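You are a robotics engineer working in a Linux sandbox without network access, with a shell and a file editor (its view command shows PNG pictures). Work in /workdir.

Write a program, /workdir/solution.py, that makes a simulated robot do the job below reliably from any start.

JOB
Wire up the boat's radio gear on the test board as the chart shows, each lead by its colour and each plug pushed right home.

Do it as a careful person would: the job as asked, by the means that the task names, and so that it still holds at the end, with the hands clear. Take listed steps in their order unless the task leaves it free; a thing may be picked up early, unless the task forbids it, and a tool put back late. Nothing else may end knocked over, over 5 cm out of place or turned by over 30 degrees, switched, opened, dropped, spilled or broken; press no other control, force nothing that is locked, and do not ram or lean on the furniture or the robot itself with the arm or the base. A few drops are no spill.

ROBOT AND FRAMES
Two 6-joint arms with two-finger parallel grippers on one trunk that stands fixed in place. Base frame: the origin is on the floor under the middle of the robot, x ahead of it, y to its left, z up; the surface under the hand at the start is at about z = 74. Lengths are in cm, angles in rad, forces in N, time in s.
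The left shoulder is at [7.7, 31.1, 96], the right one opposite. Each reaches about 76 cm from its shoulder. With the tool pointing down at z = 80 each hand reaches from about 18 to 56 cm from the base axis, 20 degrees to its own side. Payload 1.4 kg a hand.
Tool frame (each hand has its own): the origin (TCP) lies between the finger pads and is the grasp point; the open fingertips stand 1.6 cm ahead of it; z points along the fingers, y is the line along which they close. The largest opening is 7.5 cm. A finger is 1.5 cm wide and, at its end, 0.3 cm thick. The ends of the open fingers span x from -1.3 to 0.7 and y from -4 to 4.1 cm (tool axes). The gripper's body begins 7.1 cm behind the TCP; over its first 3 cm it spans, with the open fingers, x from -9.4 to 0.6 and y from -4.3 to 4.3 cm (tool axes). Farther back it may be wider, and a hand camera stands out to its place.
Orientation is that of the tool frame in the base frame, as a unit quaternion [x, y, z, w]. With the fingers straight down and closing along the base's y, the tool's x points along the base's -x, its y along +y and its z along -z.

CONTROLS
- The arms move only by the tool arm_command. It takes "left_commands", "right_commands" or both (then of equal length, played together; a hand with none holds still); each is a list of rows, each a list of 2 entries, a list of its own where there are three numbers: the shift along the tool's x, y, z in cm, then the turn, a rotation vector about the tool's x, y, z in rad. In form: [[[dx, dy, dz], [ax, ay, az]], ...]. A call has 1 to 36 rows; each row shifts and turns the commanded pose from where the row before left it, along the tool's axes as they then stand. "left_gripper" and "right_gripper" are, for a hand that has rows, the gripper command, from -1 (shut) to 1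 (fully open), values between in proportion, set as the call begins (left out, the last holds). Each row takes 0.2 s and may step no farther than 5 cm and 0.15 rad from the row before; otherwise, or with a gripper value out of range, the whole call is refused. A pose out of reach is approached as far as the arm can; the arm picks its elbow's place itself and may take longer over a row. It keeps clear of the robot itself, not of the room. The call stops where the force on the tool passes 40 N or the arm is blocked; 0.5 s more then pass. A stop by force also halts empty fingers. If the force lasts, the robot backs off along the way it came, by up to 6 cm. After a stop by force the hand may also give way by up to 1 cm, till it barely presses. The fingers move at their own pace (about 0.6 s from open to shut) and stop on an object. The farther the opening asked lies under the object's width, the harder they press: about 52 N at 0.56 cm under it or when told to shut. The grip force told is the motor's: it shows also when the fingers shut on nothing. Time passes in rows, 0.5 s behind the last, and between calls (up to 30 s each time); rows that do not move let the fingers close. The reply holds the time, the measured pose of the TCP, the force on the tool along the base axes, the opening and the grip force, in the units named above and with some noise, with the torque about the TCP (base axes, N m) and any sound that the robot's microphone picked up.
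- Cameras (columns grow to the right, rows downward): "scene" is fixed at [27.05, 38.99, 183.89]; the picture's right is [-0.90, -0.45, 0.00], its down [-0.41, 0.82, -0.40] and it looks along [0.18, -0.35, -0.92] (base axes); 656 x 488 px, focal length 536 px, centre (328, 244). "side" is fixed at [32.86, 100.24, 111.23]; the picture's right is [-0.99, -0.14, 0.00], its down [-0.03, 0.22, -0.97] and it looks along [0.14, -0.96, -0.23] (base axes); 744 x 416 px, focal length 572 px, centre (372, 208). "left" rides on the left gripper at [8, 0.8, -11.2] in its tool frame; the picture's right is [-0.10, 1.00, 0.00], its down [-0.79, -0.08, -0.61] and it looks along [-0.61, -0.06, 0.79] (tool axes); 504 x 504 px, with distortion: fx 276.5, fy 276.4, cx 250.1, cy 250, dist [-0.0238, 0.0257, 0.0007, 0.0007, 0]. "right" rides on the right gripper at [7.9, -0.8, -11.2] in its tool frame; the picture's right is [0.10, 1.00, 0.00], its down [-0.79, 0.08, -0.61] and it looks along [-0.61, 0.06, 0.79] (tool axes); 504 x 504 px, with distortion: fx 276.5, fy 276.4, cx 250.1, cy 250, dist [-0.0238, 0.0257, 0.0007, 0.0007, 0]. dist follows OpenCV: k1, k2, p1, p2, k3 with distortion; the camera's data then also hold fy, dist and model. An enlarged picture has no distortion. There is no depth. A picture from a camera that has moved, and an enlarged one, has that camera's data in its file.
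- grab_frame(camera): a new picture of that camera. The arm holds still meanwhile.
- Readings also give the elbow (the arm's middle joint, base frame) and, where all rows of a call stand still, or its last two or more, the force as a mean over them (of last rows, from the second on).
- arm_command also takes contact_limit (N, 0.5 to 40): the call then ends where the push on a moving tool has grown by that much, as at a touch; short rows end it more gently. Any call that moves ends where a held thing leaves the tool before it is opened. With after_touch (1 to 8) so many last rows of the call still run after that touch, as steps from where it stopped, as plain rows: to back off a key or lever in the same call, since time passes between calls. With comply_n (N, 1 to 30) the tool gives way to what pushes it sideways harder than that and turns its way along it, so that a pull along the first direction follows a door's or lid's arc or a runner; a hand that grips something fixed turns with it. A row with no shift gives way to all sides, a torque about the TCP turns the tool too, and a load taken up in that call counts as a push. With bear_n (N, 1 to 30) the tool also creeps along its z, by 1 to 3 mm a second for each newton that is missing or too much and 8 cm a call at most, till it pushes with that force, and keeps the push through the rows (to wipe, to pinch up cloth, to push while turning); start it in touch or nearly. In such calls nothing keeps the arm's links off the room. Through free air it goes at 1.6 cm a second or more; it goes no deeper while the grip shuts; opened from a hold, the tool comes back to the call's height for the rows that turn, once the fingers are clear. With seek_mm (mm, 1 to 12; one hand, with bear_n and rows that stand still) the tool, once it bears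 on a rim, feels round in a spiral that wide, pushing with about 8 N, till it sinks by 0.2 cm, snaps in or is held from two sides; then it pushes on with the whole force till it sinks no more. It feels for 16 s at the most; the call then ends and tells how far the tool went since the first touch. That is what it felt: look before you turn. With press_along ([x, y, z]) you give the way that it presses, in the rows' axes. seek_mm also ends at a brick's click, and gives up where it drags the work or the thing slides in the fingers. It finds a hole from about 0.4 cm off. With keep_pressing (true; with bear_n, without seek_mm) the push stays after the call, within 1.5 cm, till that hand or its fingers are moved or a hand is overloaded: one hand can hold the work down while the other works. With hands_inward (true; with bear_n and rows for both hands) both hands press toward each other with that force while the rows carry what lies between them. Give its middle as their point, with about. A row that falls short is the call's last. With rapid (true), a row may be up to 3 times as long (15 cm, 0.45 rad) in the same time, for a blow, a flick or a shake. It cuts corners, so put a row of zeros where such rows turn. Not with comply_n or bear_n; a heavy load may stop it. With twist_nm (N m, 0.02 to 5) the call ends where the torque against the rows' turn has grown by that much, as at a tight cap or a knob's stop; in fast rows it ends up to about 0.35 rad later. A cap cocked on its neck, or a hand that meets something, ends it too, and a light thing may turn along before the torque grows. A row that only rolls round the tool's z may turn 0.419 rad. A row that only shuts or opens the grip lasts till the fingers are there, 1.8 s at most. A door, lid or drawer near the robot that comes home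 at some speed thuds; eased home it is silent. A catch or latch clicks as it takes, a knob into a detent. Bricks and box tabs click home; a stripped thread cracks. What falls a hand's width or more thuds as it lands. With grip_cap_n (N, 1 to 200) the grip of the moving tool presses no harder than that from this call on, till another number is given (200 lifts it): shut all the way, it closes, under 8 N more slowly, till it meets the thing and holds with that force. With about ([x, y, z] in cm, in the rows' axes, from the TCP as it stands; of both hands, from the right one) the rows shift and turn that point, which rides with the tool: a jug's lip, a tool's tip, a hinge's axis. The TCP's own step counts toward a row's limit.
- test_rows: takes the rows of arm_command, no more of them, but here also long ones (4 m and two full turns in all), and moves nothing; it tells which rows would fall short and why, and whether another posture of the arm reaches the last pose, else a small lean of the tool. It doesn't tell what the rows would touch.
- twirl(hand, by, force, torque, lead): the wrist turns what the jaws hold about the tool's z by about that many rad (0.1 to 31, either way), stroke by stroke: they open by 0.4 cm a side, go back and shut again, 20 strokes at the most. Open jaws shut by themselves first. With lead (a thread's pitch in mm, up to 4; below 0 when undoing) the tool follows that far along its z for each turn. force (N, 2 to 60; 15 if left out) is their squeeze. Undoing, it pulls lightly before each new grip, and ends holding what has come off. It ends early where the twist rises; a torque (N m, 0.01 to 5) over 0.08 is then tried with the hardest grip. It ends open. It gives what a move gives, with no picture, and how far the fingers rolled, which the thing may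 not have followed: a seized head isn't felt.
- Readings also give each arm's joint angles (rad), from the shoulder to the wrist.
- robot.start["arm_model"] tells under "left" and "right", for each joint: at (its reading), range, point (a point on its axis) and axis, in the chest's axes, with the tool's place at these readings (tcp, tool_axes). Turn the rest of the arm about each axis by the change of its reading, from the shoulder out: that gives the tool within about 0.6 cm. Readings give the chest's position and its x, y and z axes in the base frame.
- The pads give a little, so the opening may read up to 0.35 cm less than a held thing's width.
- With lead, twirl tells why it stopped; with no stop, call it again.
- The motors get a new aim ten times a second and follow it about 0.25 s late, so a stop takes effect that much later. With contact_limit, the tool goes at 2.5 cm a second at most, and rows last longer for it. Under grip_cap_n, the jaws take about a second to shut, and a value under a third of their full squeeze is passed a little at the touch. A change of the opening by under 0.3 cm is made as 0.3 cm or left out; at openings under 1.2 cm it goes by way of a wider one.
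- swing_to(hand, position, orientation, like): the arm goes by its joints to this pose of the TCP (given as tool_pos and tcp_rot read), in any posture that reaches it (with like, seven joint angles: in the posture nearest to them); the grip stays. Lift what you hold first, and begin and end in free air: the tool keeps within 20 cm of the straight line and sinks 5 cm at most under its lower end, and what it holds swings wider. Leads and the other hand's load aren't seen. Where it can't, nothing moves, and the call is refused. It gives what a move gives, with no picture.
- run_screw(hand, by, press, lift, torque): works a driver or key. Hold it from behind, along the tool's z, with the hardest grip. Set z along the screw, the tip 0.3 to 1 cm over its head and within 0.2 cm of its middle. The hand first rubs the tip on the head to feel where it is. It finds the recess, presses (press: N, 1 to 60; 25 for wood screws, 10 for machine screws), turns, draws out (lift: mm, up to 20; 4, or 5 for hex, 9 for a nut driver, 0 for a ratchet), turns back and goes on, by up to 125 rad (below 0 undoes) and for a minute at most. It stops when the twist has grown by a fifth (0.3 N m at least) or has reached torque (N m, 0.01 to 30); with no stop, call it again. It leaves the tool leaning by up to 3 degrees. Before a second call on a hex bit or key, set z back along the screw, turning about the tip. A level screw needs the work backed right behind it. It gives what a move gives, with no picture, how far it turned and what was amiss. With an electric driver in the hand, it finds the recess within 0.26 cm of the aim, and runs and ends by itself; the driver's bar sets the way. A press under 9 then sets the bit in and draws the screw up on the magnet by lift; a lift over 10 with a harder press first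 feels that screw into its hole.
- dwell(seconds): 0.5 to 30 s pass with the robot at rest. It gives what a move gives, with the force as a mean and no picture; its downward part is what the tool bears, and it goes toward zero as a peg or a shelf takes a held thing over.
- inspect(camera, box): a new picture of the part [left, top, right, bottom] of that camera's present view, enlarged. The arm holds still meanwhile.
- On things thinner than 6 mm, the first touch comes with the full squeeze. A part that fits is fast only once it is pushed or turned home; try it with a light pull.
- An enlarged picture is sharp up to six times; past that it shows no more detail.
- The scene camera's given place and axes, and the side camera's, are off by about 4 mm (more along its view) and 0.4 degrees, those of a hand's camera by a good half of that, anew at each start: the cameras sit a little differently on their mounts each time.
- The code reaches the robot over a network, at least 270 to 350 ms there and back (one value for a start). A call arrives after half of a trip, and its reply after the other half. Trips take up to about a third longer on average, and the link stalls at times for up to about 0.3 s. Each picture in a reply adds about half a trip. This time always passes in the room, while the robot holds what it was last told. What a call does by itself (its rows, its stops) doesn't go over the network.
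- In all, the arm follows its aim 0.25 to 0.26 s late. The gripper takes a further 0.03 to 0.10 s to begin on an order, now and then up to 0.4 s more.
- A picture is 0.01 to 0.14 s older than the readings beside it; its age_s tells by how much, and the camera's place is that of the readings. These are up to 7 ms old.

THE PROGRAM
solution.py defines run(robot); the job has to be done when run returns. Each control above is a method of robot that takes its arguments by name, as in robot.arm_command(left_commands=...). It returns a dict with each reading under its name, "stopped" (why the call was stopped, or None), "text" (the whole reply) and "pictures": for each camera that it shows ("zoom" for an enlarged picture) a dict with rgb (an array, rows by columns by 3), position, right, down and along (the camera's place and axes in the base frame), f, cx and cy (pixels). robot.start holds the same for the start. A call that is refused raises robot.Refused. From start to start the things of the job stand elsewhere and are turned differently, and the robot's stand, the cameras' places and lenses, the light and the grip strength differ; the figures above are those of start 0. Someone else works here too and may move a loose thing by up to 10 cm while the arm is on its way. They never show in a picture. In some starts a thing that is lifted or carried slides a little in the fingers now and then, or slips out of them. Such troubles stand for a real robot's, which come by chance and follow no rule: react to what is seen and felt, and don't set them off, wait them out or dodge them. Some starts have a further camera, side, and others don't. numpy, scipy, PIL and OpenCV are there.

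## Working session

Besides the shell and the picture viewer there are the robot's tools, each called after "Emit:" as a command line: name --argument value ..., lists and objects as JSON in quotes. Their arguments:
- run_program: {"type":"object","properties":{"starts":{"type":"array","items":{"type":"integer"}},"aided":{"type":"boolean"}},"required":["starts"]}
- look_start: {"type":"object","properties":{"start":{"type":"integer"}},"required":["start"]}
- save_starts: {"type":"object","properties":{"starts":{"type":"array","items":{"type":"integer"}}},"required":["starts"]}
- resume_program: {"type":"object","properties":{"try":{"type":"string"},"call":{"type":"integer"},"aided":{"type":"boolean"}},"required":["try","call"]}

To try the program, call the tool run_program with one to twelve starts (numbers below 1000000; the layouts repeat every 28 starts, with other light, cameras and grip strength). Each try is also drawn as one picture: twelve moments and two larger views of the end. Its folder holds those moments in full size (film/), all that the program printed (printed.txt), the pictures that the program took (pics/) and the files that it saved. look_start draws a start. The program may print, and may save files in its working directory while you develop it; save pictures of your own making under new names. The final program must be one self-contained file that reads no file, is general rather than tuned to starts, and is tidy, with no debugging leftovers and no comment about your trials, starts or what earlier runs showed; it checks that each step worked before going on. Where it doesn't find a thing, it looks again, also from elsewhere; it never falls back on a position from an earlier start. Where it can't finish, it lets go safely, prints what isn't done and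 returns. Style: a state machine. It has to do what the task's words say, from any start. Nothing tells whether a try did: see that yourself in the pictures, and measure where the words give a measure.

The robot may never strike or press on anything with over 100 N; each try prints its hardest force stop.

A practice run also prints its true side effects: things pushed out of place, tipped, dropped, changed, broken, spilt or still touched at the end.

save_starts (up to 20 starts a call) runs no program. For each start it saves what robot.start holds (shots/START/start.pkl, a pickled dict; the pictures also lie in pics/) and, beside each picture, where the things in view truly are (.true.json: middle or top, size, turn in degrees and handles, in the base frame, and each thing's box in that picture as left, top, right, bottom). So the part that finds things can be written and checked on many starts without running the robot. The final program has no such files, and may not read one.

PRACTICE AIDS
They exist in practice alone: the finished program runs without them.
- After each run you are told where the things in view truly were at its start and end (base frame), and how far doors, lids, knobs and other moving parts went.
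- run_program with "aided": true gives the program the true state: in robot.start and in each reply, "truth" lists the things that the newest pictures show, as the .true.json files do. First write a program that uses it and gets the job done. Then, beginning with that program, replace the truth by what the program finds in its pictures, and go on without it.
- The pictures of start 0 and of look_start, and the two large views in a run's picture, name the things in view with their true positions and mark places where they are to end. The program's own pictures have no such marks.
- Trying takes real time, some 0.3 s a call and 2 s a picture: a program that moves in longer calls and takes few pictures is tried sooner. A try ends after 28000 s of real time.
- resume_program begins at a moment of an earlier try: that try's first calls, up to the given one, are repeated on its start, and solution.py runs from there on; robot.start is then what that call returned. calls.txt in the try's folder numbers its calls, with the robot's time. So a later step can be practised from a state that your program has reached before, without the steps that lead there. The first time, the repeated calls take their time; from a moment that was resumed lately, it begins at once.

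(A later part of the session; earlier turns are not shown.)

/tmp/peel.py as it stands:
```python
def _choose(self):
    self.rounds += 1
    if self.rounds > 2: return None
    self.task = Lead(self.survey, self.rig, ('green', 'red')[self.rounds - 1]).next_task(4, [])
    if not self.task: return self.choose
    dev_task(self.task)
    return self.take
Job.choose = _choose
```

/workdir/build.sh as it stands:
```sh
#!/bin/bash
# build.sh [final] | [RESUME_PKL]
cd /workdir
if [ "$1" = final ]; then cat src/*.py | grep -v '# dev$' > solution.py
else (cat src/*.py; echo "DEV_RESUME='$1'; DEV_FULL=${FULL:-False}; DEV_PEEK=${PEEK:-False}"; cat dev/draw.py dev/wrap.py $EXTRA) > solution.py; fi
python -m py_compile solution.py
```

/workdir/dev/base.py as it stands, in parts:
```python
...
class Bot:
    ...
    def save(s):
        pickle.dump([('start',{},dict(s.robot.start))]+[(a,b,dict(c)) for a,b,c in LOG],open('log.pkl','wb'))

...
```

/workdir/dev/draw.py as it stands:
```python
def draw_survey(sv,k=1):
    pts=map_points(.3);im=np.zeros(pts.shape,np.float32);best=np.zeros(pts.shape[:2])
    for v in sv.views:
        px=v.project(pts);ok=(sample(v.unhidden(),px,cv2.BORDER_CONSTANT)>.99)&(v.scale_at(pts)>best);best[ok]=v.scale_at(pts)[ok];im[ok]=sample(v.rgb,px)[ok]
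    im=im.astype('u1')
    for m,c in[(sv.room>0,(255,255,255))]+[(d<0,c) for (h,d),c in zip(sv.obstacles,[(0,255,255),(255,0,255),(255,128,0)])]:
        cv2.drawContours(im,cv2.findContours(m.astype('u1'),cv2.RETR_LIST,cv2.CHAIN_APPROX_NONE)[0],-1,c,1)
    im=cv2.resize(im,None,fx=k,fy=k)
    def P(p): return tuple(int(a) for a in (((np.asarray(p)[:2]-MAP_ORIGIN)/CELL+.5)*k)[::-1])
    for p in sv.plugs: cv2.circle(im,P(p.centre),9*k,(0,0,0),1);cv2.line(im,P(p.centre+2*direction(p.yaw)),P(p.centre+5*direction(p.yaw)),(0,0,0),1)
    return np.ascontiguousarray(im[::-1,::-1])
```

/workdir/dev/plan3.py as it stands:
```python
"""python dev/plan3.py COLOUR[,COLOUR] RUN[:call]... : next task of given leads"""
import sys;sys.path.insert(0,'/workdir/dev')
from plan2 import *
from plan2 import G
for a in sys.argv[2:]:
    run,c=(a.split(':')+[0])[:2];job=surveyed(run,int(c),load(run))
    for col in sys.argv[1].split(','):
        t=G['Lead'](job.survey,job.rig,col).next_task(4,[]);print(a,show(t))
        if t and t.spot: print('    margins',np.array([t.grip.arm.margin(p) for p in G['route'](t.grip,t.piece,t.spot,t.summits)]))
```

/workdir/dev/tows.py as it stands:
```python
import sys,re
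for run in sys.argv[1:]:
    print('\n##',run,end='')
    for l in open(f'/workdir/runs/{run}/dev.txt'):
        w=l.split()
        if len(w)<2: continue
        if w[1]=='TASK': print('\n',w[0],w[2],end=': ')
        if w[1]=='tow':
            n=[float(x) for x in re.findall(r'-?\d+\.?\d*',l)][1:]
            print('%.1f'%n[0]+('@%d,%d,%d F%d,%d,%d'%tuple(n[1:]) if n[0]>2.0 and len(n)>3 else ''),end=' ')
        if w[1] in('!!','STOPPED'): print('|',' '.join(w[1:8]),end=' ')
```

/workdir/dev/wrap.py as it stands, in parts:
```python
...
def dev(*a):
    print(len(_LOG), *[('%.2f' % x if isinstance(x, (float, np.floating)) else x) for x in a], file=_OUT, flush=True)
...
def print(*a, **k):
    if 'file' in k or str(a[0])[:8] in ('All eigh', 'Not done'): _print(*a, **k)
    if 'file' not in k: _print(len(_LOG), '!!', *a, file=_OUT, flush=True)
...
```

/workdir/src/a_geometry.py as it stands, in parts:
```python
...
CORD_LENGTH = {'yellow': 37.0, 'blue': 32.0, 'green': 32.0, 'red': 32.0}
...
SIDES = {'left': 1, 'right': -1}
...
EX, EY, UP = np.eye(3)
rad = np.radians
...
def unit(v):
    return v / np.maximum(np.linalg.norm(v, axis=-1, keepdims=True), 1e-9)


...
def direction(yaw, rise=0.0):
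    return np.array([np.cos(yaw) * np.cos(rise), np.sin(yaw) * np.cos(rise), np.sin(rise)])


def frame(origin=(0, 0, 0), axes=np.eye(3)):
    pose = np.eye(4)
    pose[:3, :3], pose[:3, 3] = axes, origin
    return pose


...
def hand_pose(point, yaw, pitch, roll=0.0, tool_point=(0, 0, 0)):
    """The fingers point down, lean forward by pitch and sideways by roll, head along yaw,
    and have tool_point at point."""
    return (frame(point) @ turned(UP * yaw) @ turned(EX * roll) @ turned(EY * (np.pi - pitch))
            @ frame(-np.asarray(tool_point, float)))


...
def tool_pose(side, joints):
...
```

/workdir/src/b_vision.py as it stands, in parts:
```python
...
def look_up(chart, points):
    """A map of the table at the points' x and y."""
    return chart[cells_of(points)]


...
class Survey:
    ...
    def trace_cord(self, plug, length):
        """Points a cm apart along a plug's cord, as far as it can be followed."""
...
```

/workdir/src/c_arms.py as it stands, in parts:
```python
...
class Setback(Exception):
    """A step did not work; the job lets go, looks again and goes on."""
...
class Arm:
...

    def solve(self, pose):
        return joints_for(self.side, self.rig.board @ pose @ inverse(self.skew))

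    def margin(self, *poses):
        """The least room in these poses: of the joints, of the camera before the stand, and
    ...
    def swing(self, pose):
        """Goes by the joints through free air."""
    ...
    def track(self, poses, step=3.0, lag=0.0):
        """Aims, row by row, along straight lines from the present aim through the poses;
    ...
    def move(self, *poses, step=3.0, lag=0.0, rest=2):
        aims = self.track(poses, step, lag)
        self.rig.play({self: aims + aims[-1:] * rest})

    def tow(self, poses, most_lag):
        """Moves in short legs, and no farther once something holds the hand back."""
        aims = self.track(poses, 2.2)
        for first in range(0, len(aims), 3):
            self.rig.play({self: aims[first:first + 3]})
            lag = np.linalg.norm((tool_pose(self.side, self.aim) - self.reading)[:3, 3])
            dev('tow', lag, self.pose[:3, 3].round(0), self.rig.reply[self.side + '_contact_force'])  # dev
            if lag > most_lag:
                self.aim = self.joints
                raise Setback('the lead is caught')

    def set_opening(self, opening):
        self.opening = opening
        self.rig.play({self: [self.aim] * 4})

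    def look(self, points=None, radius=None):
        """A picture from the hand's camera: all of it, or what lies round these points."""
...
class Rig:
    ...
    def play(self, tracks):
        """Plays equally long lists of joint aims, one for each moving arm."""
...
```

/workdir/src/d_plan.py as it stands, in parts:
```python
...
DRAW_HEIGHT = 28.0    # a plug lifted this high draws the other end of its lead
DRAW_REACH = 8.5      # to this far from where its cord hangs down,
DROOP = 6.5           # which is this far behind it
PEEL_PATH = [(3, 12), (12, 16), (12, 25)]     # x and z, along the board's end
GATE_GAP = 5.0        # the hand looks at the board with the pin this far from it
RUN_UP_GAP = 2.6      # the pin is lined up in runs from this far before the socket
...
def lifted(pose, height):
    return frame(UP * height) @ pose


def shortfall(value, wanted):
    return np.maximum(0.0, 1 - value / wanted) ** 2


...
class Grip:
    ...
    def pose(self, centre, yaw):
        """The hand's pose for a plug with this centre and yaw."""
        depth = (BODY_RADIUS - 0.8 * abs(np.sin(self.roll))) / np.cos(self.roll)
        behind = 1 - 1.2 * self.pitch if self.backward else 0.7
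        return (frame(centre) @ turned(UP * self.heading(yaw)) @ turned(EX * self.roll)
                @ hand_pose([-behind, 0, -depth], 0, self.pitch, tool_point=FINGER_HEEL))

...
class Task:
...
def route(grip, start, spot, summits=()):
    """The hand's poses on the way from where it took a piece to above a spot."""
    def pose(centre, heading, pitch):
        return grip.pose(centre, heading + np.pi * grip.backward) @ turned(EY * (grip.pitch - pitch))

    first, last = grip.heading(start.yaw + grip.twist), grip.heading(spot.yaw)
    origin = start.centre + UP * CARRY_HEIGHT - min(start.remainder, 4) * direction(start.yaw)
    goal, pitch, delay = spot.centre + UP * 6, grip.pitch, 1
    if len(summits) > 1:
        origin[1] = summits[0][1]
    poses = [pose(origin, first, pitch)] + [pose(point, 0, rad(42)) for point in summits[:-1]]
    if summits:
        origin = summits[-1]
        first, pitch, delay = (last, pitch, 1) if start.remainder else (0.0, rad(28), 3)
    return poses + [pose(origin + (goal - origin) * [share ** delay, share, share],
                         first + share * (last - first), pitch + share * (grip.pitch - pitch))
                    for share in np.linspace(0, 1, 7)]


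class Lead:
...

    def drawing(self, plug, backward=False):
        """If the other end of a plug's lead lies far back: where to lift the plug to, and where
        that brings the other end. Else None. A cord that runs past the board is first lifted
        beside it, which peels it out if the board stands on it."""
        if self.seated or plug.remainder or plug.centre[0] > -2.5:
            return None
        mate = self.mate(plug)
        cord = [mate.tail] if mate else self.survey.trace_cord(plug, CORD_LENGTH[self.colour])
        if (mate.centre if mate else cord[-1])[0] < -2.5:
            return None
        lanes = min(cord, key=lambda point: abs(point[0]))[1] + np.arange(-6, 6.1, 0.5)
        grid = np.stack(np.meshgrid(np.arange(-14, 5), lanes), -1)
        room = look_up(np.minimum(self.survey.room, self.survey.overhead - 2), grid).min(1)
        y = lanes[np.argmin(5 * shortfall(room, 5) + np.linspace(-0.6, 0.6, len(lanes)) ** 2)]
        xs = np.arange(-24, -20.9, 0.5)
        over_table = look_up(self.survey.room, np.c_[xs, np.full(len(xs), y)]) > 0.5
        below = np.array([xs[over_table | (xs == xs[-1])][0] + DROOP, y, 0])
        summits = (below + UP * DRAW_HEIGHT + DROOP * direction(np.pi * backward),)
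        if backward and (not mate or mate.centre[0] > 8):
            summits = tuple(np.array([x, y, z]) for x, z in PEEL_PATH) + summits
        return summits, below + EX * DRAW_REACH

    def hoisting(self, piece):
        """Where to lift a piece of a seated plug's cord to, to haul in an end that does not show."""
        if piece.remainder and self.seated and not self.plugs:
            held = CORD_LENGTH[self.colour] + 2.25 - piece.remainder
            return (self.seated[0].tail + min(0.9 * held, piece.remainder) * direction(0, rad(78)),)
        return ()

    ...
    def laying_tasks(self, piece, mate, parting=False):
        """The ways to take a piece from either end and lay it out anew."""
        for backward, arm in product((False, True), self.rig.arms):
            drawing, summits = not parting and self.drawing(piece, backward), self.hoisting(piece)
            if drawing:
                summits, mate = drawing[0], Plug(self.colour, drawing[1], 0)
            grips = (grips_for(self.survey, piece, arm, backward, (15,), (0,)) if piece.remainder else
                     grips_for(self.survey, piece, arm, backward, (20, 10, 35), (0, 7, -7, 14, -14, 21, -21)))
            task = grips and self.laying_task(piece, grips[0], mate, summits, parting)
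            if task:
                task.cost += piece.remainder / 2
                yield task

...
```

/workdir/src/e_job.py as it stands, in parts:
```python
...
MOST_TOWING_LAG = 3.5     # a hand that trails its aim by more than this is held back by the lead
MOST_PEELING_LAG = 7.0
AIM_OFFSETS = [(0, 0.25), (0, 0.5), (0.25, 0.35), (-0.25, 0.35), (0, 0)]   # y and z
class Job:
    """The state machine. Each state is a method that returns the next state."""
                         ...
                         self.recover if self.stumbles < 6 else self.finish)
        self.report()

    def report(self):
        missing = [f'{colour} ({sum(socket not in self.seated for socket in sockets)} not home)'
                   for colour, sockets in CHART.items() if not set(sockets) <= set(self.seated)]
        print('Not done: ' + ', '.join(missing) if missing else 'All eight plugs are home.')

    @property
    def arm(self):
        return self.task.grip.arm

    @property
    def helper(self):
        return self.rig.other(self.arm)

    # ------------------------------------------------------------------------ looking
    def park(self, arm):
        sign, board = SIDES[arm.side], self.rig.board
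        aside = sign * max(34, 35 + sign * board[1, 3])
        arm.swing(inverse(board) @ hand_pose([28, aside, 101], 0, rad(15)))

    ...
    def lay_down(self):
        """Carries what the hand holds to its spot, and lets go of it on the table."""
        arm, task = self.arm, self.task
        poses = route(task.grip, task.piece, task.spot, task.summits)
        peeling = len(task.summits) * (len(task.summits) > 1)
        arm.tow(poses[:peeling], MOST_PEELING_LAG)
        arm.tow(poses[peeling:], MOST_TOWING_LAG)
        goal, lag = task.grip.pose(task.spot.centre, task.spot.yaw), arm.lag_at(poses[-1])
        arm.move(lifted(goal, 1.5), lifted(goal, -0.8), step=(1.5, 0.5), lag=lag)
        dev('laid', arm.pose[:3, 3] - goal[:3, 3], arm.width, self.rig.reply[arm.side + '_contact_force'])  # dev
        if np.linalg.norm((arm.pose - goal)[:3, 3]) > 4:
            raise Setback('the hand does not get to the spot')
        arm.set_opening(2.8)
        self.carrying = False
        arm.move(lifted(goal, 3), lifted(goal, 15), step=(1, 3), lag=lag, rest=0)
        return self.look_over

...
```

View /workdir/v/t.png

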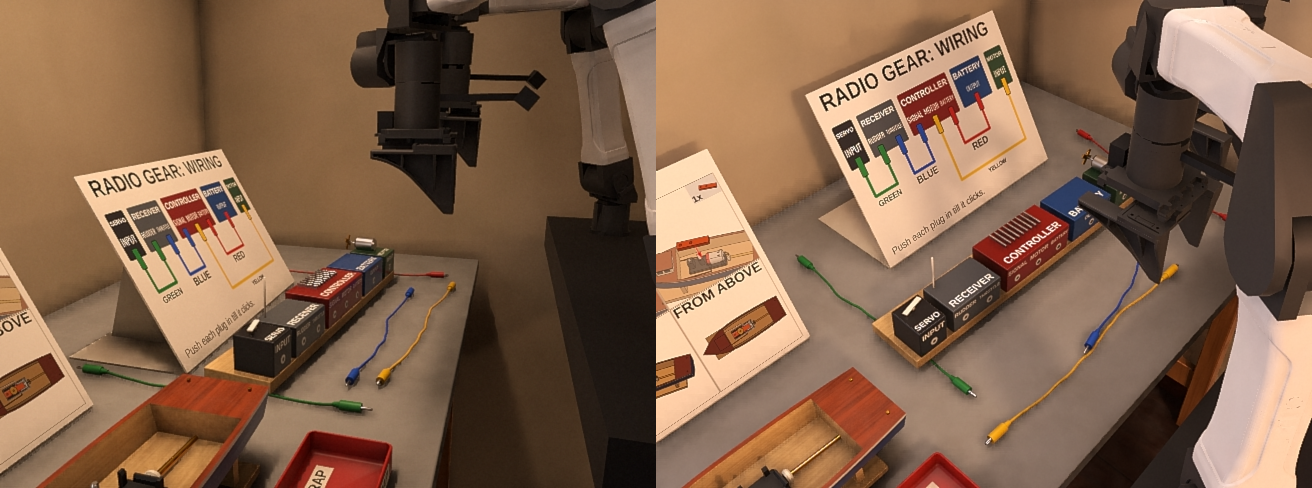

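```bash
cd /workdir && python - <<'E'
p='src/d_plan.py';s=open(p).read()
s=s.replace("PEEL_PATH = [(3, 12), (12, 16), (12, 25)]     # x and z, along the board's end\n","PEEL_PITCH = rad(48)\n")
s=s.replace("[pose(point, 0, rad(42)) for point in summits[:-1]]","[pose(point, 0, PEEL_PITCH) for point in summits[:-1]]")
old=s[s.index("    def drawing(self"):s.index("    def hoisting(self")]
new='''    def drawing(self, plug, backward=False, arm=None):
        """If the other end of a plug's lead lies far back: where to lift the plug to, and where
        that brings the other end. Else None. The plug is first carried back along the board's
        end and lifted there, which peels the cord out if the board stands on it."""
        if self.seated or plug.remainder or plug.centre[0] > -2.5:
            return None
        mate, length = self.mate(plug), CORD_LENGTH[self.colour]
        cord = [mate.tail] if mate else self.survey.trace_cord(plug, length)
        onward = unit(cord[-1] - [plug.centre, *cord][-min(4, len(cord) + 1)])
        if (mate.centre if mate else cord[-1] + 0.7 * (length - len(cord)) * onward)[0] < -2.5:
            return None
        lanes = min(cord, key=lambda point: abs(point[0]))[1] + np.arange(-6, 6.1, 0.5)
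        grid = np.stack(np.meshgrid(np.arange(-14, 5), lanes), -1)
        room = look_up(np.minimum(self.survey.room, self.survey.overhead - 2), grid).min(1)
        y = lanes[np.argmin(5 * shortfall(room, 5) + np.linspace(-0.6, 0.6, len(lanes)) ** 2)]
        xs = np.arange(-24, -20.9, 0.5)
        over_table = look_up(self.survey.room, np.c_[xs, np.full(len(xs), y)]) > 0.5
        below = np.array([xs[over_table | (xs == xs[-1])][0] + DROOP, y, 0])
        summits = (below + UP * DRAW_HEIGHT + DROOP * direction(np.pi * backward),)
        if backward and (not mate or mate.centre[0] > 8):
            back = next((x for x in range(11, 3, -1)
                         if arm.margin(hand_pose([x, y, 23], 0, PEEL_PITCH)) > 0.08), 3)
            summits = (*np.array([[2, y, 12], [back, y, 15], [back, y, 23]]), *summits)
        return summits, below + EX * DRAW_REACH

'''
s=s.replace(old,new)
s=s.replace("self.drawing(piece, backward), self","self.drawing(piece, backward, arm), self")
open(p,'w').write(s)
E
EXTRA=/tmp/peel.py ./build.sh; python dev/plan3.py green,red 034_start25 034_start16 034_start21 034_start4 2>&1 | cut -c1-260
```

```text
034_start25 green [-6.6 24.2] -180 left [20.  0.  0.] back=1 op 3.2 cost 4.4 sock None rem 0 spot [-10.2   3.4] -108 summit [[2.0, 30.0, 12.0], [11.0, 30.0, 15.0], [11.0, 30.0, 23.0], [-24.0, 30.0, 28.0]]
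    margins [0.75 0.83 0.58 0.46 0.36 0.44 0.49 0.53 0.54 0.3  0.1 ]
034_start25 red [-16.  -33.4] 174 right [20.  0.  0.] back=1 op 3.2 cost 4.4 sock None rem 0 spot [-11.6 -27.4] -72 summit [[2.0, -36.0, 12.0], [11.0, -36.0, 15.0], [11.0, -36.0, 23.0], [-23.0, -36.0, 28.0]]
    margins [0.76 0.81 0.55 0.44 0.35 0.42 0.49 0.47 0.45 0.46 0.19]
034_start16 green [-10.4  26. ] -174 left [20.  0.  0.] back=1 op 3.2 cost 4.5 sock None rem 0 spot [-10.2  23. ] 72 summit [[2.0, 31.0, 12.0], [11.0, 31.0, 15.0], [11.0, 31.0, 23.0], [-22.0, 31.0, 28.0]]
    margins [0.78 0.76 0.49 0.37 0.45 0.5  0.55 0.59 0.62 0.38 0.11]
034_start16 red [ -7.8 -30.6] -168 right [20.  0.  0.] back=1 op 3.2 cost 4.7 sock None rem 0 spot [ -7.4 -21.8] -60 summit [[2.0, -29.0, 12.0], [11.0, -29.0, 15.0], [11.0, -29.0, 23.0], [-21.0, -29.0, 28.0]]
    margins [0.83 0.74 0.71 0.61 0.36 0.48 0.59 0.68 0.73 0.66 0.29]
034_start21 green [-19.8  31.2] -174 left [10.  0.  0.] back=1 op 3.2 cost 4.9 sock None rem 0 spot [-8.8 24.4] 72 summit [[2.0, 31.0, 12.0], [11.0, 31.0, 15.0], [11.0, 31.0, 23.0], [-23.0, 31.0, 28.0]]
    margins [0.78 0.79 0.52 0.4  0.39 0.46 0.53 0.6  0.67 0.69 0.4 ]
034_start21 red [ -6.  -29.4] -168 right [20.  0.  0.] back=1 op 3.2 cost 4.6 sock None rem 0 spot [-11.6  -2.2] 120 summit [[2.0, -31.0, 12.0], [11.0, -31.0, 15.0], [11.0, -31.0, 23.0], [-21.0, -31.0, 28.0]]
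    margins [0.75 0.56 0.81 0.71 0.27 0.34 0.39 0.47 0.47 0.26 0.1 ]
034_start4 green [-11.6  30.6] -180 left [20.  0.  0.] back=1 op 3.2 cost 4.6 sock None rem 0 spot [-13.   24.4] 48 summit [[2.0, 33.0, 12.0], [11.0, 33.0, 15.0], [11.0, 33.0, 23.0], [-24.0, 33.0, 28.0]]
    margins [0.82 0.86 0.62 0.51 0.41 0.55 0.65 0.73 0.76 0.55 0.14]
034_start4 red [-11.8 -25.6] -180 right [20.  0.  0.] back=1 op 3.2 cost 4.5 sock None rem 0 spot [ -8.8 -23.2] -84 summit [[2.0, -32.0, 12.0], [11.0, -32.0, 15.0], [11.0, -32.0, 23.0], [-22.0, -32.0, 28.0]]
    margins [0.86 0.83 0.59 0.48 0.38 0.43 0.48 0.55 0.56 0.37 0.17]
```

Emit:
run_program --starts '[25,16,21,17]'

```text
start 25: the program ran to its end; ended at 129 s after 76 calls; force stops 0; side effects: none; picture: runs/035_start25/film.png
truly, at the start (base frame, cm): green lead middle [61.5, 25.1, 74.3]; green plug middle [43.2, 25.1, 74.6], turned 90.0 degrees; green plug middle [79.8, 25.2, 74.6], turned -90.0 degrees; blue lead middle [38.9, -11.1, 74.2]; blue plug middle [35.1, 6.8, 74.6], turned 12.0 degrees; blue plug middle [42.7, -29.0, 74.6], turned -168.0 degrees; yellow lead middle [34.5, 6.7, 74.2]; yellow plug middle [35.0, 27.3, 74.6], turned -1.0 degrees; yellow plug middle [34.2, -13.9, 74.6], turned 179.0 degrees; red lead middle [51.1, -34.9, 74.2]; red plug middle [33.1, -32.4, 74.6], turned 82.0 degrees; red plug middle [68.9, -37.5, 74.6], turned -98.0 degrees; radio test board middle [54.4, 0.7, 80.4], turned -91.0 degrees; scrap tray middle [33.5, 41.0, 75.4], turned -90.0 degrees
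truly, at the end (base frame, cm): green lead middle [57.2, 24.9, 74.6]; green plug middle [42.9, 25.3, 75.0], turned 91.0 degrees; green plug middle [74.1, 27.1, 74.6], turned 102.0 degrees; blue lead middle [38.8, -11.2, 74.2]; blue plug middle [35.1, 6.8, 74.6], turned 13.0 degrees; blue plug middle [42.2, -29.1, 74.6], turned -168.0 degrees; yellow lead middle [34.5, 6.7, 74.2]; yellow plug middle [35.0, 27.3, 74.6], turned -1.0 degrees; yellow plug middle [34.2, -13.9, 74.6], turned 179.0 degrees; red lead middle [40.1, -23.2, 74.5]; red plug middle [39.3, -26.5, 74.6], turned -126.0 degrees; red plug middle [51.5, -33.2, 74.6], turned -142.0 degrees; scrap tray middle [33.5, 41.0, 75.4], turned -90.0 degrees; launch hull middle [47.0, 55.0, 79.0], turned -90.0 degrees; motor clamp middle [31.8, 57.0, 74.5], turned -95.0 degrees; thumb nut middle [37.3, 57.0, 74.8], turned 0.0 degrees
Not done: blue (2 not home), yellow (2 not home), green (2 not home), red (2 not home)

start 16: the program ran to its end; ended at 125 s after 74 calls; force stops 0; side effects: none; picture: runs/035_start16/film.png
truly, at the start (base frame, cm): green lead middle [59.1, 26.1, 74.2]; green plug middle [40.8, 25.7, 74.6], turned 91.0 degrees; green plug middle [77.3, 26.3, 74.6], turned -89.0 degrees; blue lead middle [41.8, 0.1, 74.2]; blue plug middle [42.7, 18.4, 74.6], turned -3.0 degrees; blue plug middle [41.0, -18.1, 74.6], turned 177.0 degrees; yellow lead middle [36.2, -3.3, 74.2]; yellow plug middle [38.8, 17.1, 74.6], turned -7.0 degrees; yellow plug middle [33.8, -23.7, 74.6], turned 173.0 degrees; red lead middle [55.2, -28.1, 74.2]; red plug middle [37.4, -30.7, 74.6], turned 97.0 degrees; red plug middle [73.1, -25.5, 74.6], turned -82.0 degrees; radio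 test board middle [53.5, -1.6, 80.4], turned -96.0 degrees; scrap tray middle [38.5, 41.0, 75.4], turned -90.0 degrees
truly, at the end (base frame, cm): green lead middle [64.2, 24.0, 74.8]; green plug middle [47.4, 21.4, 74.6], turned -115.0 degrees; green plug middle [82.2, 25.6, 74.6], turned 99.0 degrees; blue lead middle [41.8, 0.1, 74.2]; blue plug middle [42.7, 18.4, 74.6], turned -3.0 degrees; blue plug middle [41.0, -18.1, 74.6], turned 177.0 degrees; yellow lead middle [36.2, -3.3, 74.2]; yellow plug middle [38.8, 17.1, 74.6], turned -7.0 degrees; yellow plug middle [33.8, -23.7, 74.6], turned 173.0 degrees; red lead middle [38.2, -32.1, 74.6]; red plug middle [37.1, -39.2, 74.6], turned 34.0 degrees; red plug middle [50.7, -29.9, 74.6], turned 78.0 degrees; scrap tray middle [38.5, 41.0, 75.4], turned -90.0 degrees; launch hull middle [52.0, 55.0, 79.0], turned -90.0 degrees; motor clamp middle [36.8, 57.0, 74.5], turned -95.0 degrees; thumb nut middle [42.3, 57.0, 74.8], turned 0.0 degrees
Not done: blue (2 not home), yellow (2 not home), green (2 not home), red (2 not home)

start 21: the program ran to its end; ended at 130 s after 76 calls; force stops 0; side effects: none; picture: runs/035_start21/film.png
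truly, at the start (base frame, cm): green lead middle [48.0, 25.9, 74.2]; green plug middle [29.7, 26.3, 74.6], turned 89.0 degrees; green plug middle [66.3, 25.4, 74.6], turned -91.0 degrees; blue lead middle [37.8, -3.1, 74.2]; blue plug middle [36.6, 15.1, 74.6], turned 4.0 degrees; blue plug middle [39.0, -21.4, 74.6], turned -176.0 degrees; yellow lead middle [29.2, -7.5, 74.2]; yellow plug middle [29.9, 13.1, 74.6], turned -2.0 degrees; yellow plug middle [28.5, -28.0, 74.6], turned 178.0 degrees; red lead middle [53.9, -33.7, 74.2]; red plug middle [35.9, -35.5, 74.6], turned 96.0 degrees; red plug middle [71.8, -31.7, 74.6], turned -84.0 degrees; radio test board middle [50.2, -7.7, 80.3], turned -97.0 degrees; scrap tray middle [33.5, 36.0, 75.4], turned -90.0 degrees
truly, at the end (base frame, cm): green lead middle [43.1, 14.5, 74.5]; green plug middle [41.5, 18.5, 74.8], turned -33.0 degrees; green plug middle [52.9, 26.4, 74.6], turned -28.0 degrees; blue lead middle [37.8, -3.1, 74.2]; blue plug middle [36.5, 15.1, 74.6], turned 4.0 degrees; blue plug middle [39.0, -21.4, 74.6], turned -176.0 degrees; yellow lead middle [29.2, -7.5, 74.2]; yellow plug middle [29.9, 13.1, 74.6], turned -2.0 degrees; yellow plug middle [28.5, -28.0, 74.6], turned 178.0 degrees; red lead middle [56.4, -36.1, 74.5]; red plug middle [56.4, -42.4, 74.6], turned 82.0 degrees; red plug middle [69.1, -33.0, 74.6], turned -83.0 degrees; radio test board middle [49.5, -7.7, 80.2], turned -99.0 degrees; scrap tray middle [33.5, 36.0, 75.4], turned -90.0 degrees
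Not done: blue (2 not home), yellow (2 not home), green (2 not home), red (2 not home)

start 17: the program ran to its end; ended at 129 s after 79 calls; force stops 0; side effects: none; picture: runs/035_start17/film.png
truly, at the start (base frame, cm): green lead middle [52.2, 23.8, 74.2]; green plug middle [34.1, 26.5, 74.6], turned 81.0 degrees; green plug middle [70.3, 21.0, 74.6], turned -99.0 degrees; blue lead middle [40.5, -8.2, 74.2]; blue plug middle [42.3, 10.0, 74.6], turned -6.0 degrees; blue plug middle [38.7, -26.4, 74.6], turned 174.0 degrees; yellow lead middle [31.7, -10.5, 74.2]; yellow plug middle [33.1, 10.0, 74.6], turned -4.0 degrees; yellow plug middle [30.5, -31.1, 74.6], turned 176.0 degrees; red lead middle [56.6, -37.1, 74.2]; red plug middle [38.9, -33.5, 74.6], turned 78.0 degrees; red plug middle [74.3, -40.8, 74.6], turned -102.0 degrees; radio test board middle [51.9, -4.0, 80.2], turned -94.0 degrees; scrap tray middle [33.5, 36.0, 75.4], turned -90.0 degrees; wiring chart middle [73.1, -10.4, 87.3], turned -91.0 degrees
truly, at the end (base frame, cm): green lead middle [39.6, 15.7, 74.3]; green plug middle [37.4, -1.6, 74.7], turned 175.0 degrees; green plug middle [50.1, 26.3, 74.6], turned -82.0 degrees; blue lead middle [40.5, -8.1, 74.2]; blue plug middle [42.3, 10.1, 74.6], turned -6.0 degrees; blue plug middle [39.0, -26.3, 74.6], turned 176.0 degrees; yellow lead middle [31.7, -10.5, 74.2]; yellow plug middle [33.1, 10.0, 74.6], turned -4.0 degrees; yellow plug middle [30.5, -31.1, 74.6], turned 176.0 degrees; red lead middle [37.1, -23.8, 75.0]; red plug middle [36.4, -26.3, 75.0], turned -173.0 degrees; red plug middle [47.7, -33.5, 74.6], turned 61.0 degrees; scrap tray middle [33.5, 36.0, 75.4], turned -90.0 degrees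; motor clamp middle [31.8, 52.0, 74.5], turned -95.0 degrees; launch hull middle [47.0, 50.0, 79.0], turned -90.0 degrees; thumb nut middle [37.3, 52.0, 74.8], turned 0.0 degrees
Not done: blue (2 not home), yellow (2 not home), green (2 not home), red (2 not home)
```

```bash
cd /workdir && python dev/tows.py 035_start25 035_start16 035_start21 035_start17; python - <<'E'
from PIL import Image
import glob
ims=[]
for r in ('035_start25','035_start16','035_start21','035_start17'):
    F=sorted(glob.glob(f'runs/{r}/map*.png'))
    ims.append(Image.open(F[-1]).crop((20,0,520,250)))
W=Image.new('RGB',(1000,500))
for i,im in enumerate(ims): W.paste(im,((i%2)*500,(i//2)*250))
W.save('v/t.png')
E
ls runs/035_start25/film
```

```text
## 035_start25
 5 green: 2.7@-8,26,6 F1,-2,-7 4.0@-8,28,9 F2,-2,-8 6.4@-6,28,8 F1,-2,-7 8.2@-3,28,9 F-3,-2,-8 | !! lay_down: the lead is caught 
 19 green: 3.4@0,29,13 F-4,-1,-8 5.6@0,28,13 F2,0,-1 | !! lay_down: the lead is caught 
 22 green: 1.8 3.0@2,28,12 F-1,0,1 4.0@3,28,11 F0,0,1 | !! lay_down: the lead is caught 
 26 green: 0.9 2.3@-3,26,7 F3,0,0 2.3@-8,24,5 F2,0,-1 
 37 red: 0.9 1.5 1.7 1.5 1.0 0.7 1.3 0.8 1.0 1.2 1.2 1.3 0.6 0.9 0.9 0.9 0.8 1.4 1.2 1.0 | !! Not done: blue (2 not home), 
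## 035_start16
 5 green: 2.5@-10,29,8 F5,-2,-8 3.0@-10,30,10 F1,-3,-6 4.3@-6,30,10 F-3,-2,-3 6.6@-2,30,9 F-7,-1,-5 6.5@4,30,11 F-6,-2,-7 9.1@5,30,13 F-4,-1,-10 | !! lay_down: the lead is caught 
 21 green: 3.7@8,30,14 F-9,0,-9 | !! lay_down: the lead is caught 
 23 green: 2.5@9,30,13 F-9,0,-7 3.7@10,30,13 F0,0,-2 | !! lay_down: the lead is caught 
 26 green: 2.2@9,30,9 F6,0,0 2.1@5,30,10 F4,1,0 2.5@-1,29,8 F2,0,0 3.2@-6,27,7 F3,0,0 5.7@-6,27,7 F8,0,-3 | !! lay_down: the lead is caught 
 38 red: 1.2 0.9 1.0 0.4 1.4 4.0@8,-29,15 F-4,1,-4 4.5@9,-29,20 F1,0,-1 1.0 1.1 1.1 1.2 1.2 0.6 0.7 0.6 1.4 1.1 1.1 | !! Not done: blue (2 not home), 
## 035_start21
 5 green: 0.9 1.3 1.8 1.4 1.0 0.9 0.7 1.5 1.0 1.0 1.3 1.3 1.1 0.7 0.8 0.9 0.7 0.8 1.3 1.4 1.4 1.3 
 45 red: 1.8 0.8 1.3 2.4@3,-30,13 F-2,0,-2 4.4@7,-29,13 F-3,1,-3 7.5@7,-29,15 F0,0,-8 | !! lay_down: the lead is caught 
 62 red: 8.5@14,-30,20 F-4,0,-1 | !! lay_down: the lead is caught 
 64 red: 0.1 0.6 1.3 1.4 | !! Not done: blue (2 not home), 
## 035_start17
 5 green: 1.0 1.5 1.4 1.2 1.3 1.3 2.2@11,29,22 F0,0,-1 1.1 1.0 1.0 1.2 1.2 0.8 0.6 1.3 1.0 0.7 0.5 0.7 
 41 red: 1.0 1.0 0.9 0.6 0.2 1.7 1.1 1.2 1.4 1.4 1.1 0.4 0.6 0.8 0.8 0.8 0.9 1.2 1.0 | !! Not done: blue (2 not home), 00_0s.png
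01_11s.png
02_22s.png
03_34s.png
04_47s.png
05_58s.png
06_71s.png
07_83s.png
08_94s.png
09_106s.png
10_118s.png
11_129s.png
```

View /workdir/v/t.png

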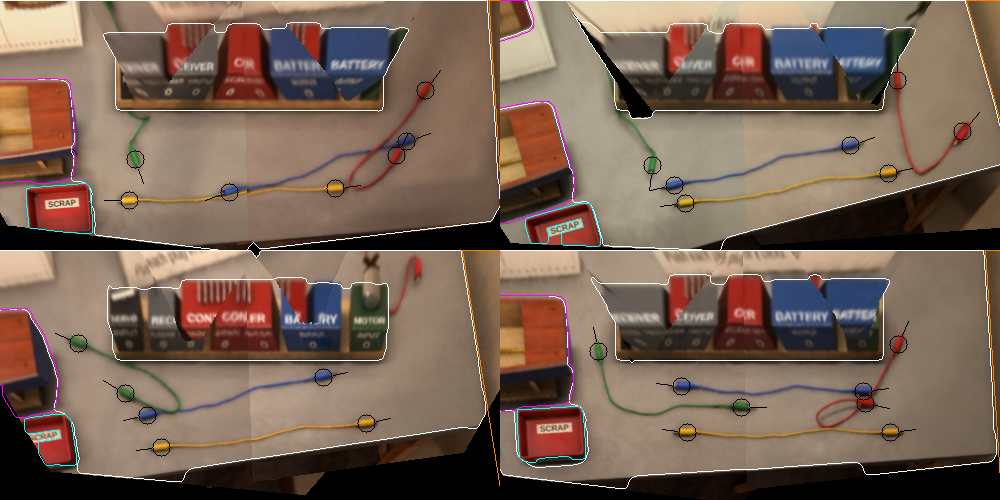

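```bash
cd /workdir && cat > /tmp/under.py <<'E'
def _choose(self):
    from PIL import Image
    for arm in self.rig.arms:
        s=SIDES[arm.side]
        for k,(p,yaw) in enumerate([((-5,22*s,5.0),20*s),((-3,31*s,5.0),-25*s)]):
            pose=hand_pose(p,rad(yaw),rad(58))
            if arm.margin(pose)<0.0: dev('no',arm.side,k,arm.margin(pose)); continue
            arm.swing(lifted(pose,12)); arm.opening=7.5; arm.move(lifted(pose,3),pose,step=1.5)
            v=arm.look([[1.5,25.5*s,0.3]],4.5)
            Image.fromarray(v.rgb.astype('u1')).save(f'u_{arm.side}{k}.png')
            arm.move(lifted(pose,14))
        self.park(arm)
Job.choose = _choose
E
EXTRA=/tmp/under.py ./build.sh
```

```text
(no output)
```

Emit:
run_program --starts '[25,16]'

```text
start 25: the program ran to its end; ended at 43 s after 23 calls; force stops 0; side effects: none; picture: runs/036_start25/film.png
truly, at the start (base frame, cm): green lead middle [61.5, 25.1, 74.3]; green plug middle [43.2, 25.1, 74.6], turned 90.0 degrees; green plug middle [79.8, 25.2, 74.6], turned -90.0 degrees; blue lead middle [38.9, -11.1, 74.2]; blue plug middle [35.1, 6.8, 74.6], turned 12.0 degrees; blue plug middle [42.7, -29.0, 74.6], turned -168.0 degrees; yellow lead middle [34.5, 6.7, 74.2]; yellow plug middle [35.0, 27.3, 74.6], turned -1.0 degrees; yellow plug middle [34.2, -13.9, 74.6], turned 179.0 degrees; red lead middle [51.1, -34.9, 74.2]; red plug middle [33.1, -32.4, 74.6], turned 82.0 degrees; red plug middle [68.9, -37.5, 74.6], turned -98.0 degrees; radio test board middle [54.4, 0.7, 80.4], turned -91.0 degrees; scrap tray middle [33.5, 41.0, 75.4], turned -90.0 degrees
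truly, at the end (base frame, cm): green lead middle [61.5, 25.1, 74.3]; green plug middle [43.2, 25.1, 74.6], turned 90.0 degrees; green plug middle [79.8, 25.2, 74.6], turned -90.0 degrees; blue lead middle [38.9, -11.1, 74.2]; blue plug middle [35.1, 6.8, 74.6], turned 12.0 degrees; blue plug middle [42.7, -29.0, 74.6], turned -168.0 degrees; yellow lead middle [34.5, 6.7, 74.2]; yellow plug middle [35.0, 27.3, 74.6], turned -1.0 degrees; yellow plug middle [34.2, -13.9, 74.6], turned 179.0 degrees; red lead middle [51.1, -34.9, 74.2]; red plug middle [33.1, -32.4, 74.6], turned 82.0 degrees; red plug middle [68.9, -37.5, 74.6], turned -98.0 degrees; scrap tray middle [33.5, 41.0, 75.4], turned -90.0 degrees; motor clamp middle [31.8, 57.0, 74.5], turned -95.0 degrees; launch hull middle [47.0, 55.0, 79.0], turned -90.0 degrees; thumb nut middle [37.3, 57.0, 74.8], turned 0.0 degrees
Not done: blue (2 not home), yellow (2 not home), green (2 not home), red (2 not home)

start 16: the program ran to its end; ended at 43 s after 23 calls; force stops 0; side effects: none; picture: runs/036_start16/film.png
truly, at the start (base frame, cm): green lead middle [59.1, 26.1, 74.2]; green plug middle [40.8, 25.7, 74.6], turned 91.0 degrees; green plug middle [77.3, 26.3, 74.6], turned -89.0 degrees; blue lead middle [41.8, 0.1, 74.2]; blue plug middle [42.7, 18.4, 74.6], turned -3.0 degrees; blue plug middle [41.0, -18.1, 74.6], turned 177.0 degrees; yellow lead middle [36.2, -3.3, 74.2]; yellow plug middle [38.8, 17.1, 74.6], turned -7.0 degrees; yellow plug middle [33.8, -23.7, 74.6], turned 173.0 degrees; red lead middle [55.2, -28.1, 74.2]; red plug middle [37.4, -30.7, 74.6], turned 97.0 degrees; red plug middle [73.1, -25.5, 74.6], turned -82.0 degrees; radio test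 board middle [53.5, -1.6, 80.4], turned -96.0 degrees; scrap tray middle [38.5, 41.0, 75.4], turned -90.0 degrees
truly, at the end (base frame, cm): green lead middle [59.1, 26.1, 74.2]; green plug middle [40.8, 25.7, 74.6], turned 91.0 degrees; green plug middle [77.3, 26.3, 74.6], turned -89.0 degrees; blue lead middle [41.8, 0.1, 74.2]; blue plug middle [42.7, 18.4, 74.6], turned -3.0 degrees; blue plug middle [41.0, -18.1, 74.6], turned 177.0 degrees; yellow lead middle [36.2, -3.3, 74.2]; yellow plug middle [38.8, 17.1, 74.6], turned -7.0 degrees; yellow plug middle [33.8, -23.7, 74.6], turned 173.0 degrees; red lead middle [55.2, -28.1, 74.2]; red plug middle [37.4, -30.7, 74.6], turned 97.0 degrees; red plug middle [73.1, -25.5, 74.6], turned -82.0 degrees; scrap tray middle [38.5, 41.0, 75.4], turned -90.0 degrees; motor clamp middle [36.8, 57.0, 74.5], turned -95.0 degrees; thumb nut middle [42.3, 57.0, 74.8], turned 0.0 degrees; launch hull middle [52.0, 55.0, 79.0], turned -90.0 degrees
Not done: blue (2 not home), yellow (2 not home), green (2 not home), red (2 not home)
```

```bash
cd /workdir && python - <<'E'
from PIL import Image
import glob
F=sorted(glob.glob('runs/036_start25/u_left*.png'))+sorted(glob.glob('runs/036_start16/u_left*.png'))+sorted(glob.glob('runs/036_start16/u_right*.png'))
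print(F)
W=Image.new('RGB',(1512,1008))
for i,f in enumerate(F): W.paste(Image.open(f),((i//2)*504,(i%2)*504))
W.save('v/t.png')
E
```

```text
['runs/036_start25/u_left0.png', 'runs/036_start25/u_left1.png', 'runs/036_start16/u_left0.png', 'runs/036_start16/u_left1.png', 'runs/036_start16/u_right0.png', 'runs/036_start16/u_right1.png']
```

View /workdir/v/t.png

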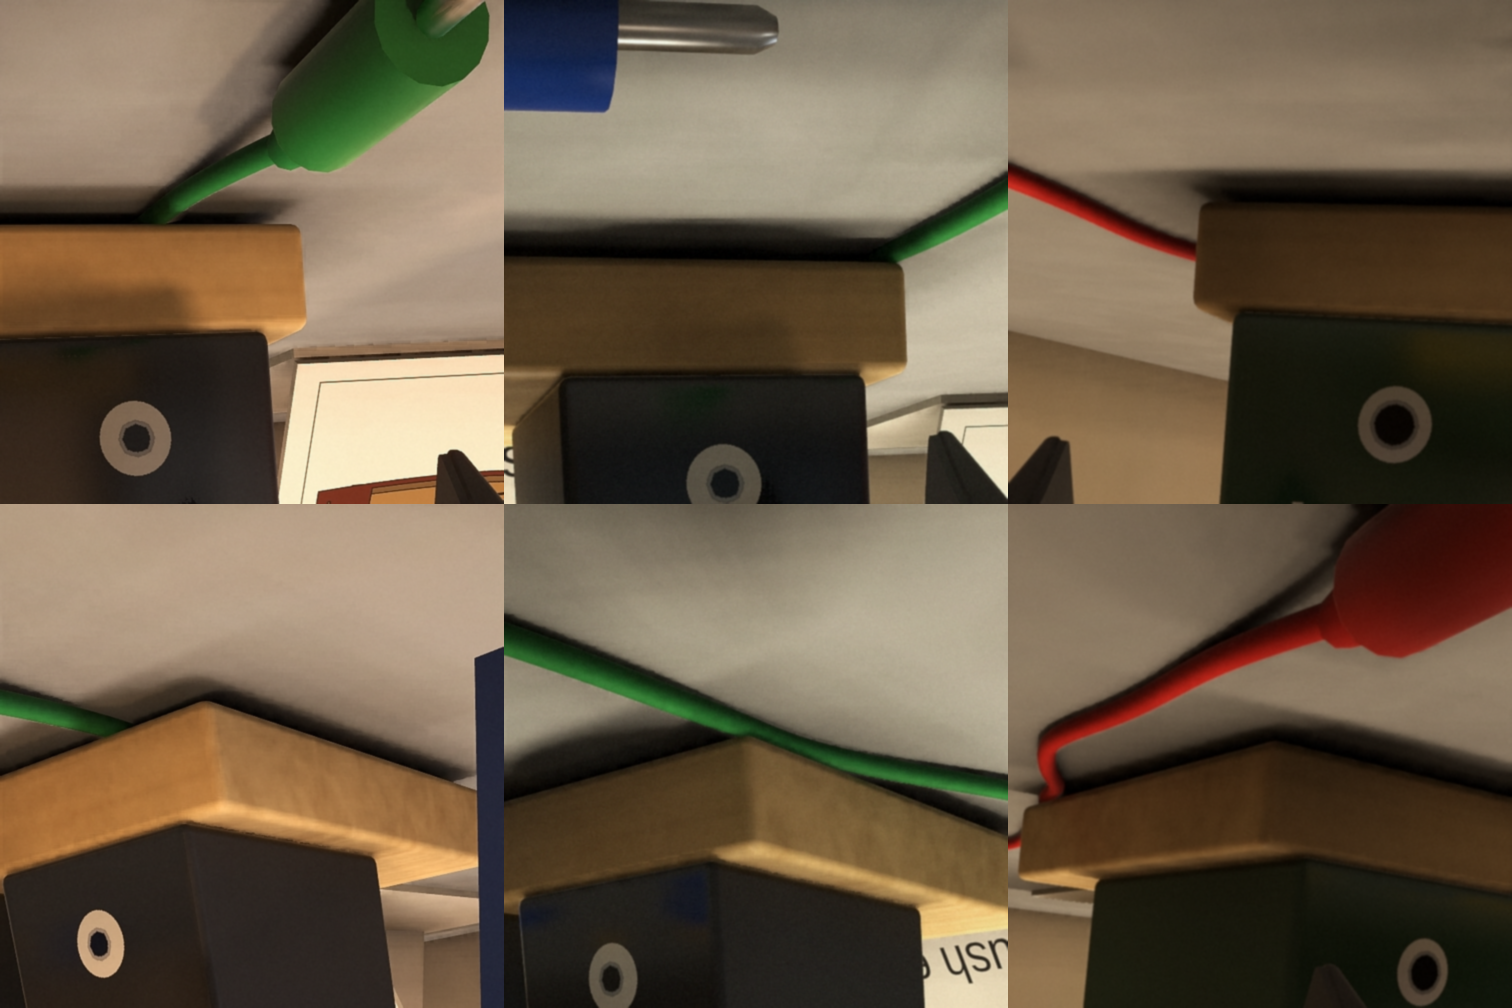

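```bash
cd /workdir && python - <<'E'
p='src/d_plan.py';s=open(p).read()
s=s.replace("PEEL_PITCH = rad(48)\n","")
s=s.replace("PEEL_PITCH)","rad(42))")
s=s.replace("def drawing(self, plug, backward=False, arm=None):","def drawing(self, plug, backward=False):")
s=s.replace("self.drawing(piece, backward, arm), self","self.drawing(piece, backward), self")
a=s.index("            back = next((x for x in range(11");b=s.index("        return summits, below + EX")
s=s[:a]+"            summits = (np.array([-3, y, 26]), np.array([2, y, 38]), *summits)\n"+s[b:]
s=s.replace('''The plug is first carried back along the board's
        end and lifted there, which peels the cord out if the board stands on it."""''','''A cord that runs past the board is first lifted
        beside it, which peels it out if the board stands on it."""''')
open(p,'w').write(s)
p='src/e_job.py';s=open(p).read()
a=s.index("        peeling = len(task.summits)");b=s.index("        goal, lag = task.grip.pose(task.spot.centre")
s=s[:a]+'''        towed = poses
        if len(task.summits) > 1:
            arm.tow(poses[:2], MOST_PEELING_LAG)
            arm.tow(poses[2:3], MOST_PEELING_LAG, least_lag=SLACK_LAG)
            towed = poses[3:]
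        arm.tow(towed, MOST_TOWING_LAG)
'''+s[b:]
s=s.replace("MOST_PEELING_LAG = 7.0","MOST_PEELING_LAG = 11.0\nSLACK_LAG = 2.5")
open(p,'w').write(s)
p='src/c_arms.py';s=open(p).read()
a=s.index("    def tow(self");b=s.index("    def set_opening")
s=s[:a]+'''    def tow(self, poses, most_lag, least_lag=0.0):
        """Moves in short legs, as long as the hand trails its aim by an amount between these."""
        aims = self.track(poses, 2.2)
        for first in range(0, len(aims), 3):
            if self.trailing < least_lag:
                return
            self.rig.play({self: aims[first:first + 3]})
            dev('tow', self.trailing, self.pose[:3, 3].round(0), self.rig.reply[self.side + '_contact_force'])  # dev
            if self.trailing > most_lag:
                self.aim = self.joints
                raise Setback('the lead is caught')

'''+s[b:]
s=s.replace('''    def solve(self, pose):''','''    @property
    def trailing(self):
        """How far the hand is from its aim."""
        return np.linalg.norm((tool_pose(self.side, self.aim) - self.reading)[:3, 3])

    def solve(self, pose):''')
open(p,'w').write(s)
E
EXTRA=/tmp/peel.py ./build.sh; python dev/plan3.py green,red 034_start25 034_start16 034_start21 033_start10 2>&1 | cut -c1-260
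```

```text
034_start25 green [-6.6 24.2] -180 left [20.  0.  0.] back=1 op 3.2 cost 4.4 sock None rem 0 spot [-10.2   3.4] -108 summit [[-3.0, 30.0, 26.0], [2.0, 30.0, 38.0], [-24.0, 30.0, 28.0]]
    margins [0.75 0.67 0.2  0.36 0.44 0.49 0.53 0.54 0.3  0.1 ]
034_start25 red [-16.  -33.4] 174 right [20.  0.  0.] back=1 op 3.2 cost 4.4 sock None rem 0 spot [-11.6 -27.4] -72 summit [[-3.0, -36.0, 26.0], [2.0, -36.0, 38.0], [-23.0, -36.0, 28.0]]
    margins [0.76 0.65 0.15 0.35 0.42 0.49 0.47 0.45 0.46 0.19]
034_start16 green [-10.4  26. ] -174 left [20.  0.  0.] back=1 op 3.2 cost 4.5 sock None rem 0 spot [-10.2  23. ] 72 summit [[-3.0, 31.0, 26.0], [2.0, 31.0, 38.0], [-22.0, 31.0, 28.0]]
    margins [0.78 0.62 0.07 0.45 0.5  0.55 0.59 0.62 0.38 0.11]
034_start16 red [ -7.8 -30.6] -168 right [20.  0.  0.] back=1 op 3.2 cost 4.7 sock None rem 0 spot [ -7.4 -21.8] -60 summit [[-3.0, -29.0, 26.0], [2.0, -29.0, 38.0], [-21.0, -29.0, 28.0]]
    margins [0.83 0.77 0.38 0.36 0.48 0.59 0.68 0.73 0.66 0.29]
034_start21 green [-19.8  31.2] -174 left [10.  0.  0.] back=1 op 3.2 cost 4.9 sock None rem 0 spot [-8.8 24.4] 72 summit [[-3.0, 31.0, 26.0], [2.0, 31.0, 38.0], [-23.0, 31.0, 28.0]]
    margins [0.78 0.64 0.13 0.39 0.46 0.53 0.6  0.67 0.69 0.4 ]
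034_start21 red [ -6.  -29.4] -168 right [20.  0.  0.] back=1 op 3.2 cost 4.6 sock None rem 0 spot [-11.6  -2.2] 120 summit [[-3.0, -31.0, 26.0], [2.0, -31.0, 38.0], [-21.0, -31.0, 28.0]]
    margins [0.75 0.83 0.47 0.27 0.34 0.39 0.47 0.47 0.26 0.1 ]
033_start10 green [-16.57  30.06] 174 left [15.  0.  0.] back=1 op 3.2 cost 7.4 sock None rem 6 spot [-17.35  23.84] 72 summit []
    margins [0.76 0.76 0.77 0.78 0.79 0.79 0.64 0.37]
033_start10 red [-15. -36.] -168 right [10.  0. 12.] back=1 op 3.2 cost 4.8 sock None rem 0 spot [-10.2 -26. ] -72 summit [[-3.0, -34.0, 26.0], [2.0, -34.0, 38.0], [-21.0, -34.0, 28.0]]
    margins [0.75 0.76 0.36 0.31 0.36 0.42 0.5  0.61 0.5  0.25]
```

```bash
cd /workdir && python - <<'E'
p='src/d_plan.py';s=open(p).read()
s=s.replace("summits = (np.array([-3, y, 26]), np.array([2, y, 38]), *summits)","summits = (np.array([-3, y, DRAW_HEIGHT - 2]), *summits)")
open(p,'w').write(s)
p='src/e_job.py';s=open(p).read()
a=s.index("        towed = poses\n");b=s.index("        goal, lag = task.grip.pose(task.spot.centre")
s=s[:a]+'''        if len(task.summits) > 1:
            arm.tow(poses[:2], MOST_PEELING_LAG)
            arm.tow([frame([3, 0, 12]) @ poses[1]], MOST_PEELING_LAG, least_lag=SLACK_LAG)
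            poses = poses[2:]
        arm.tow(poses, MOST_TOWING_LAG)
'''+s[b:]
open(p,'w').write(s)
E
EXTRA=/tmp/peel.py ./build.sh
```

```text
(no output)
```

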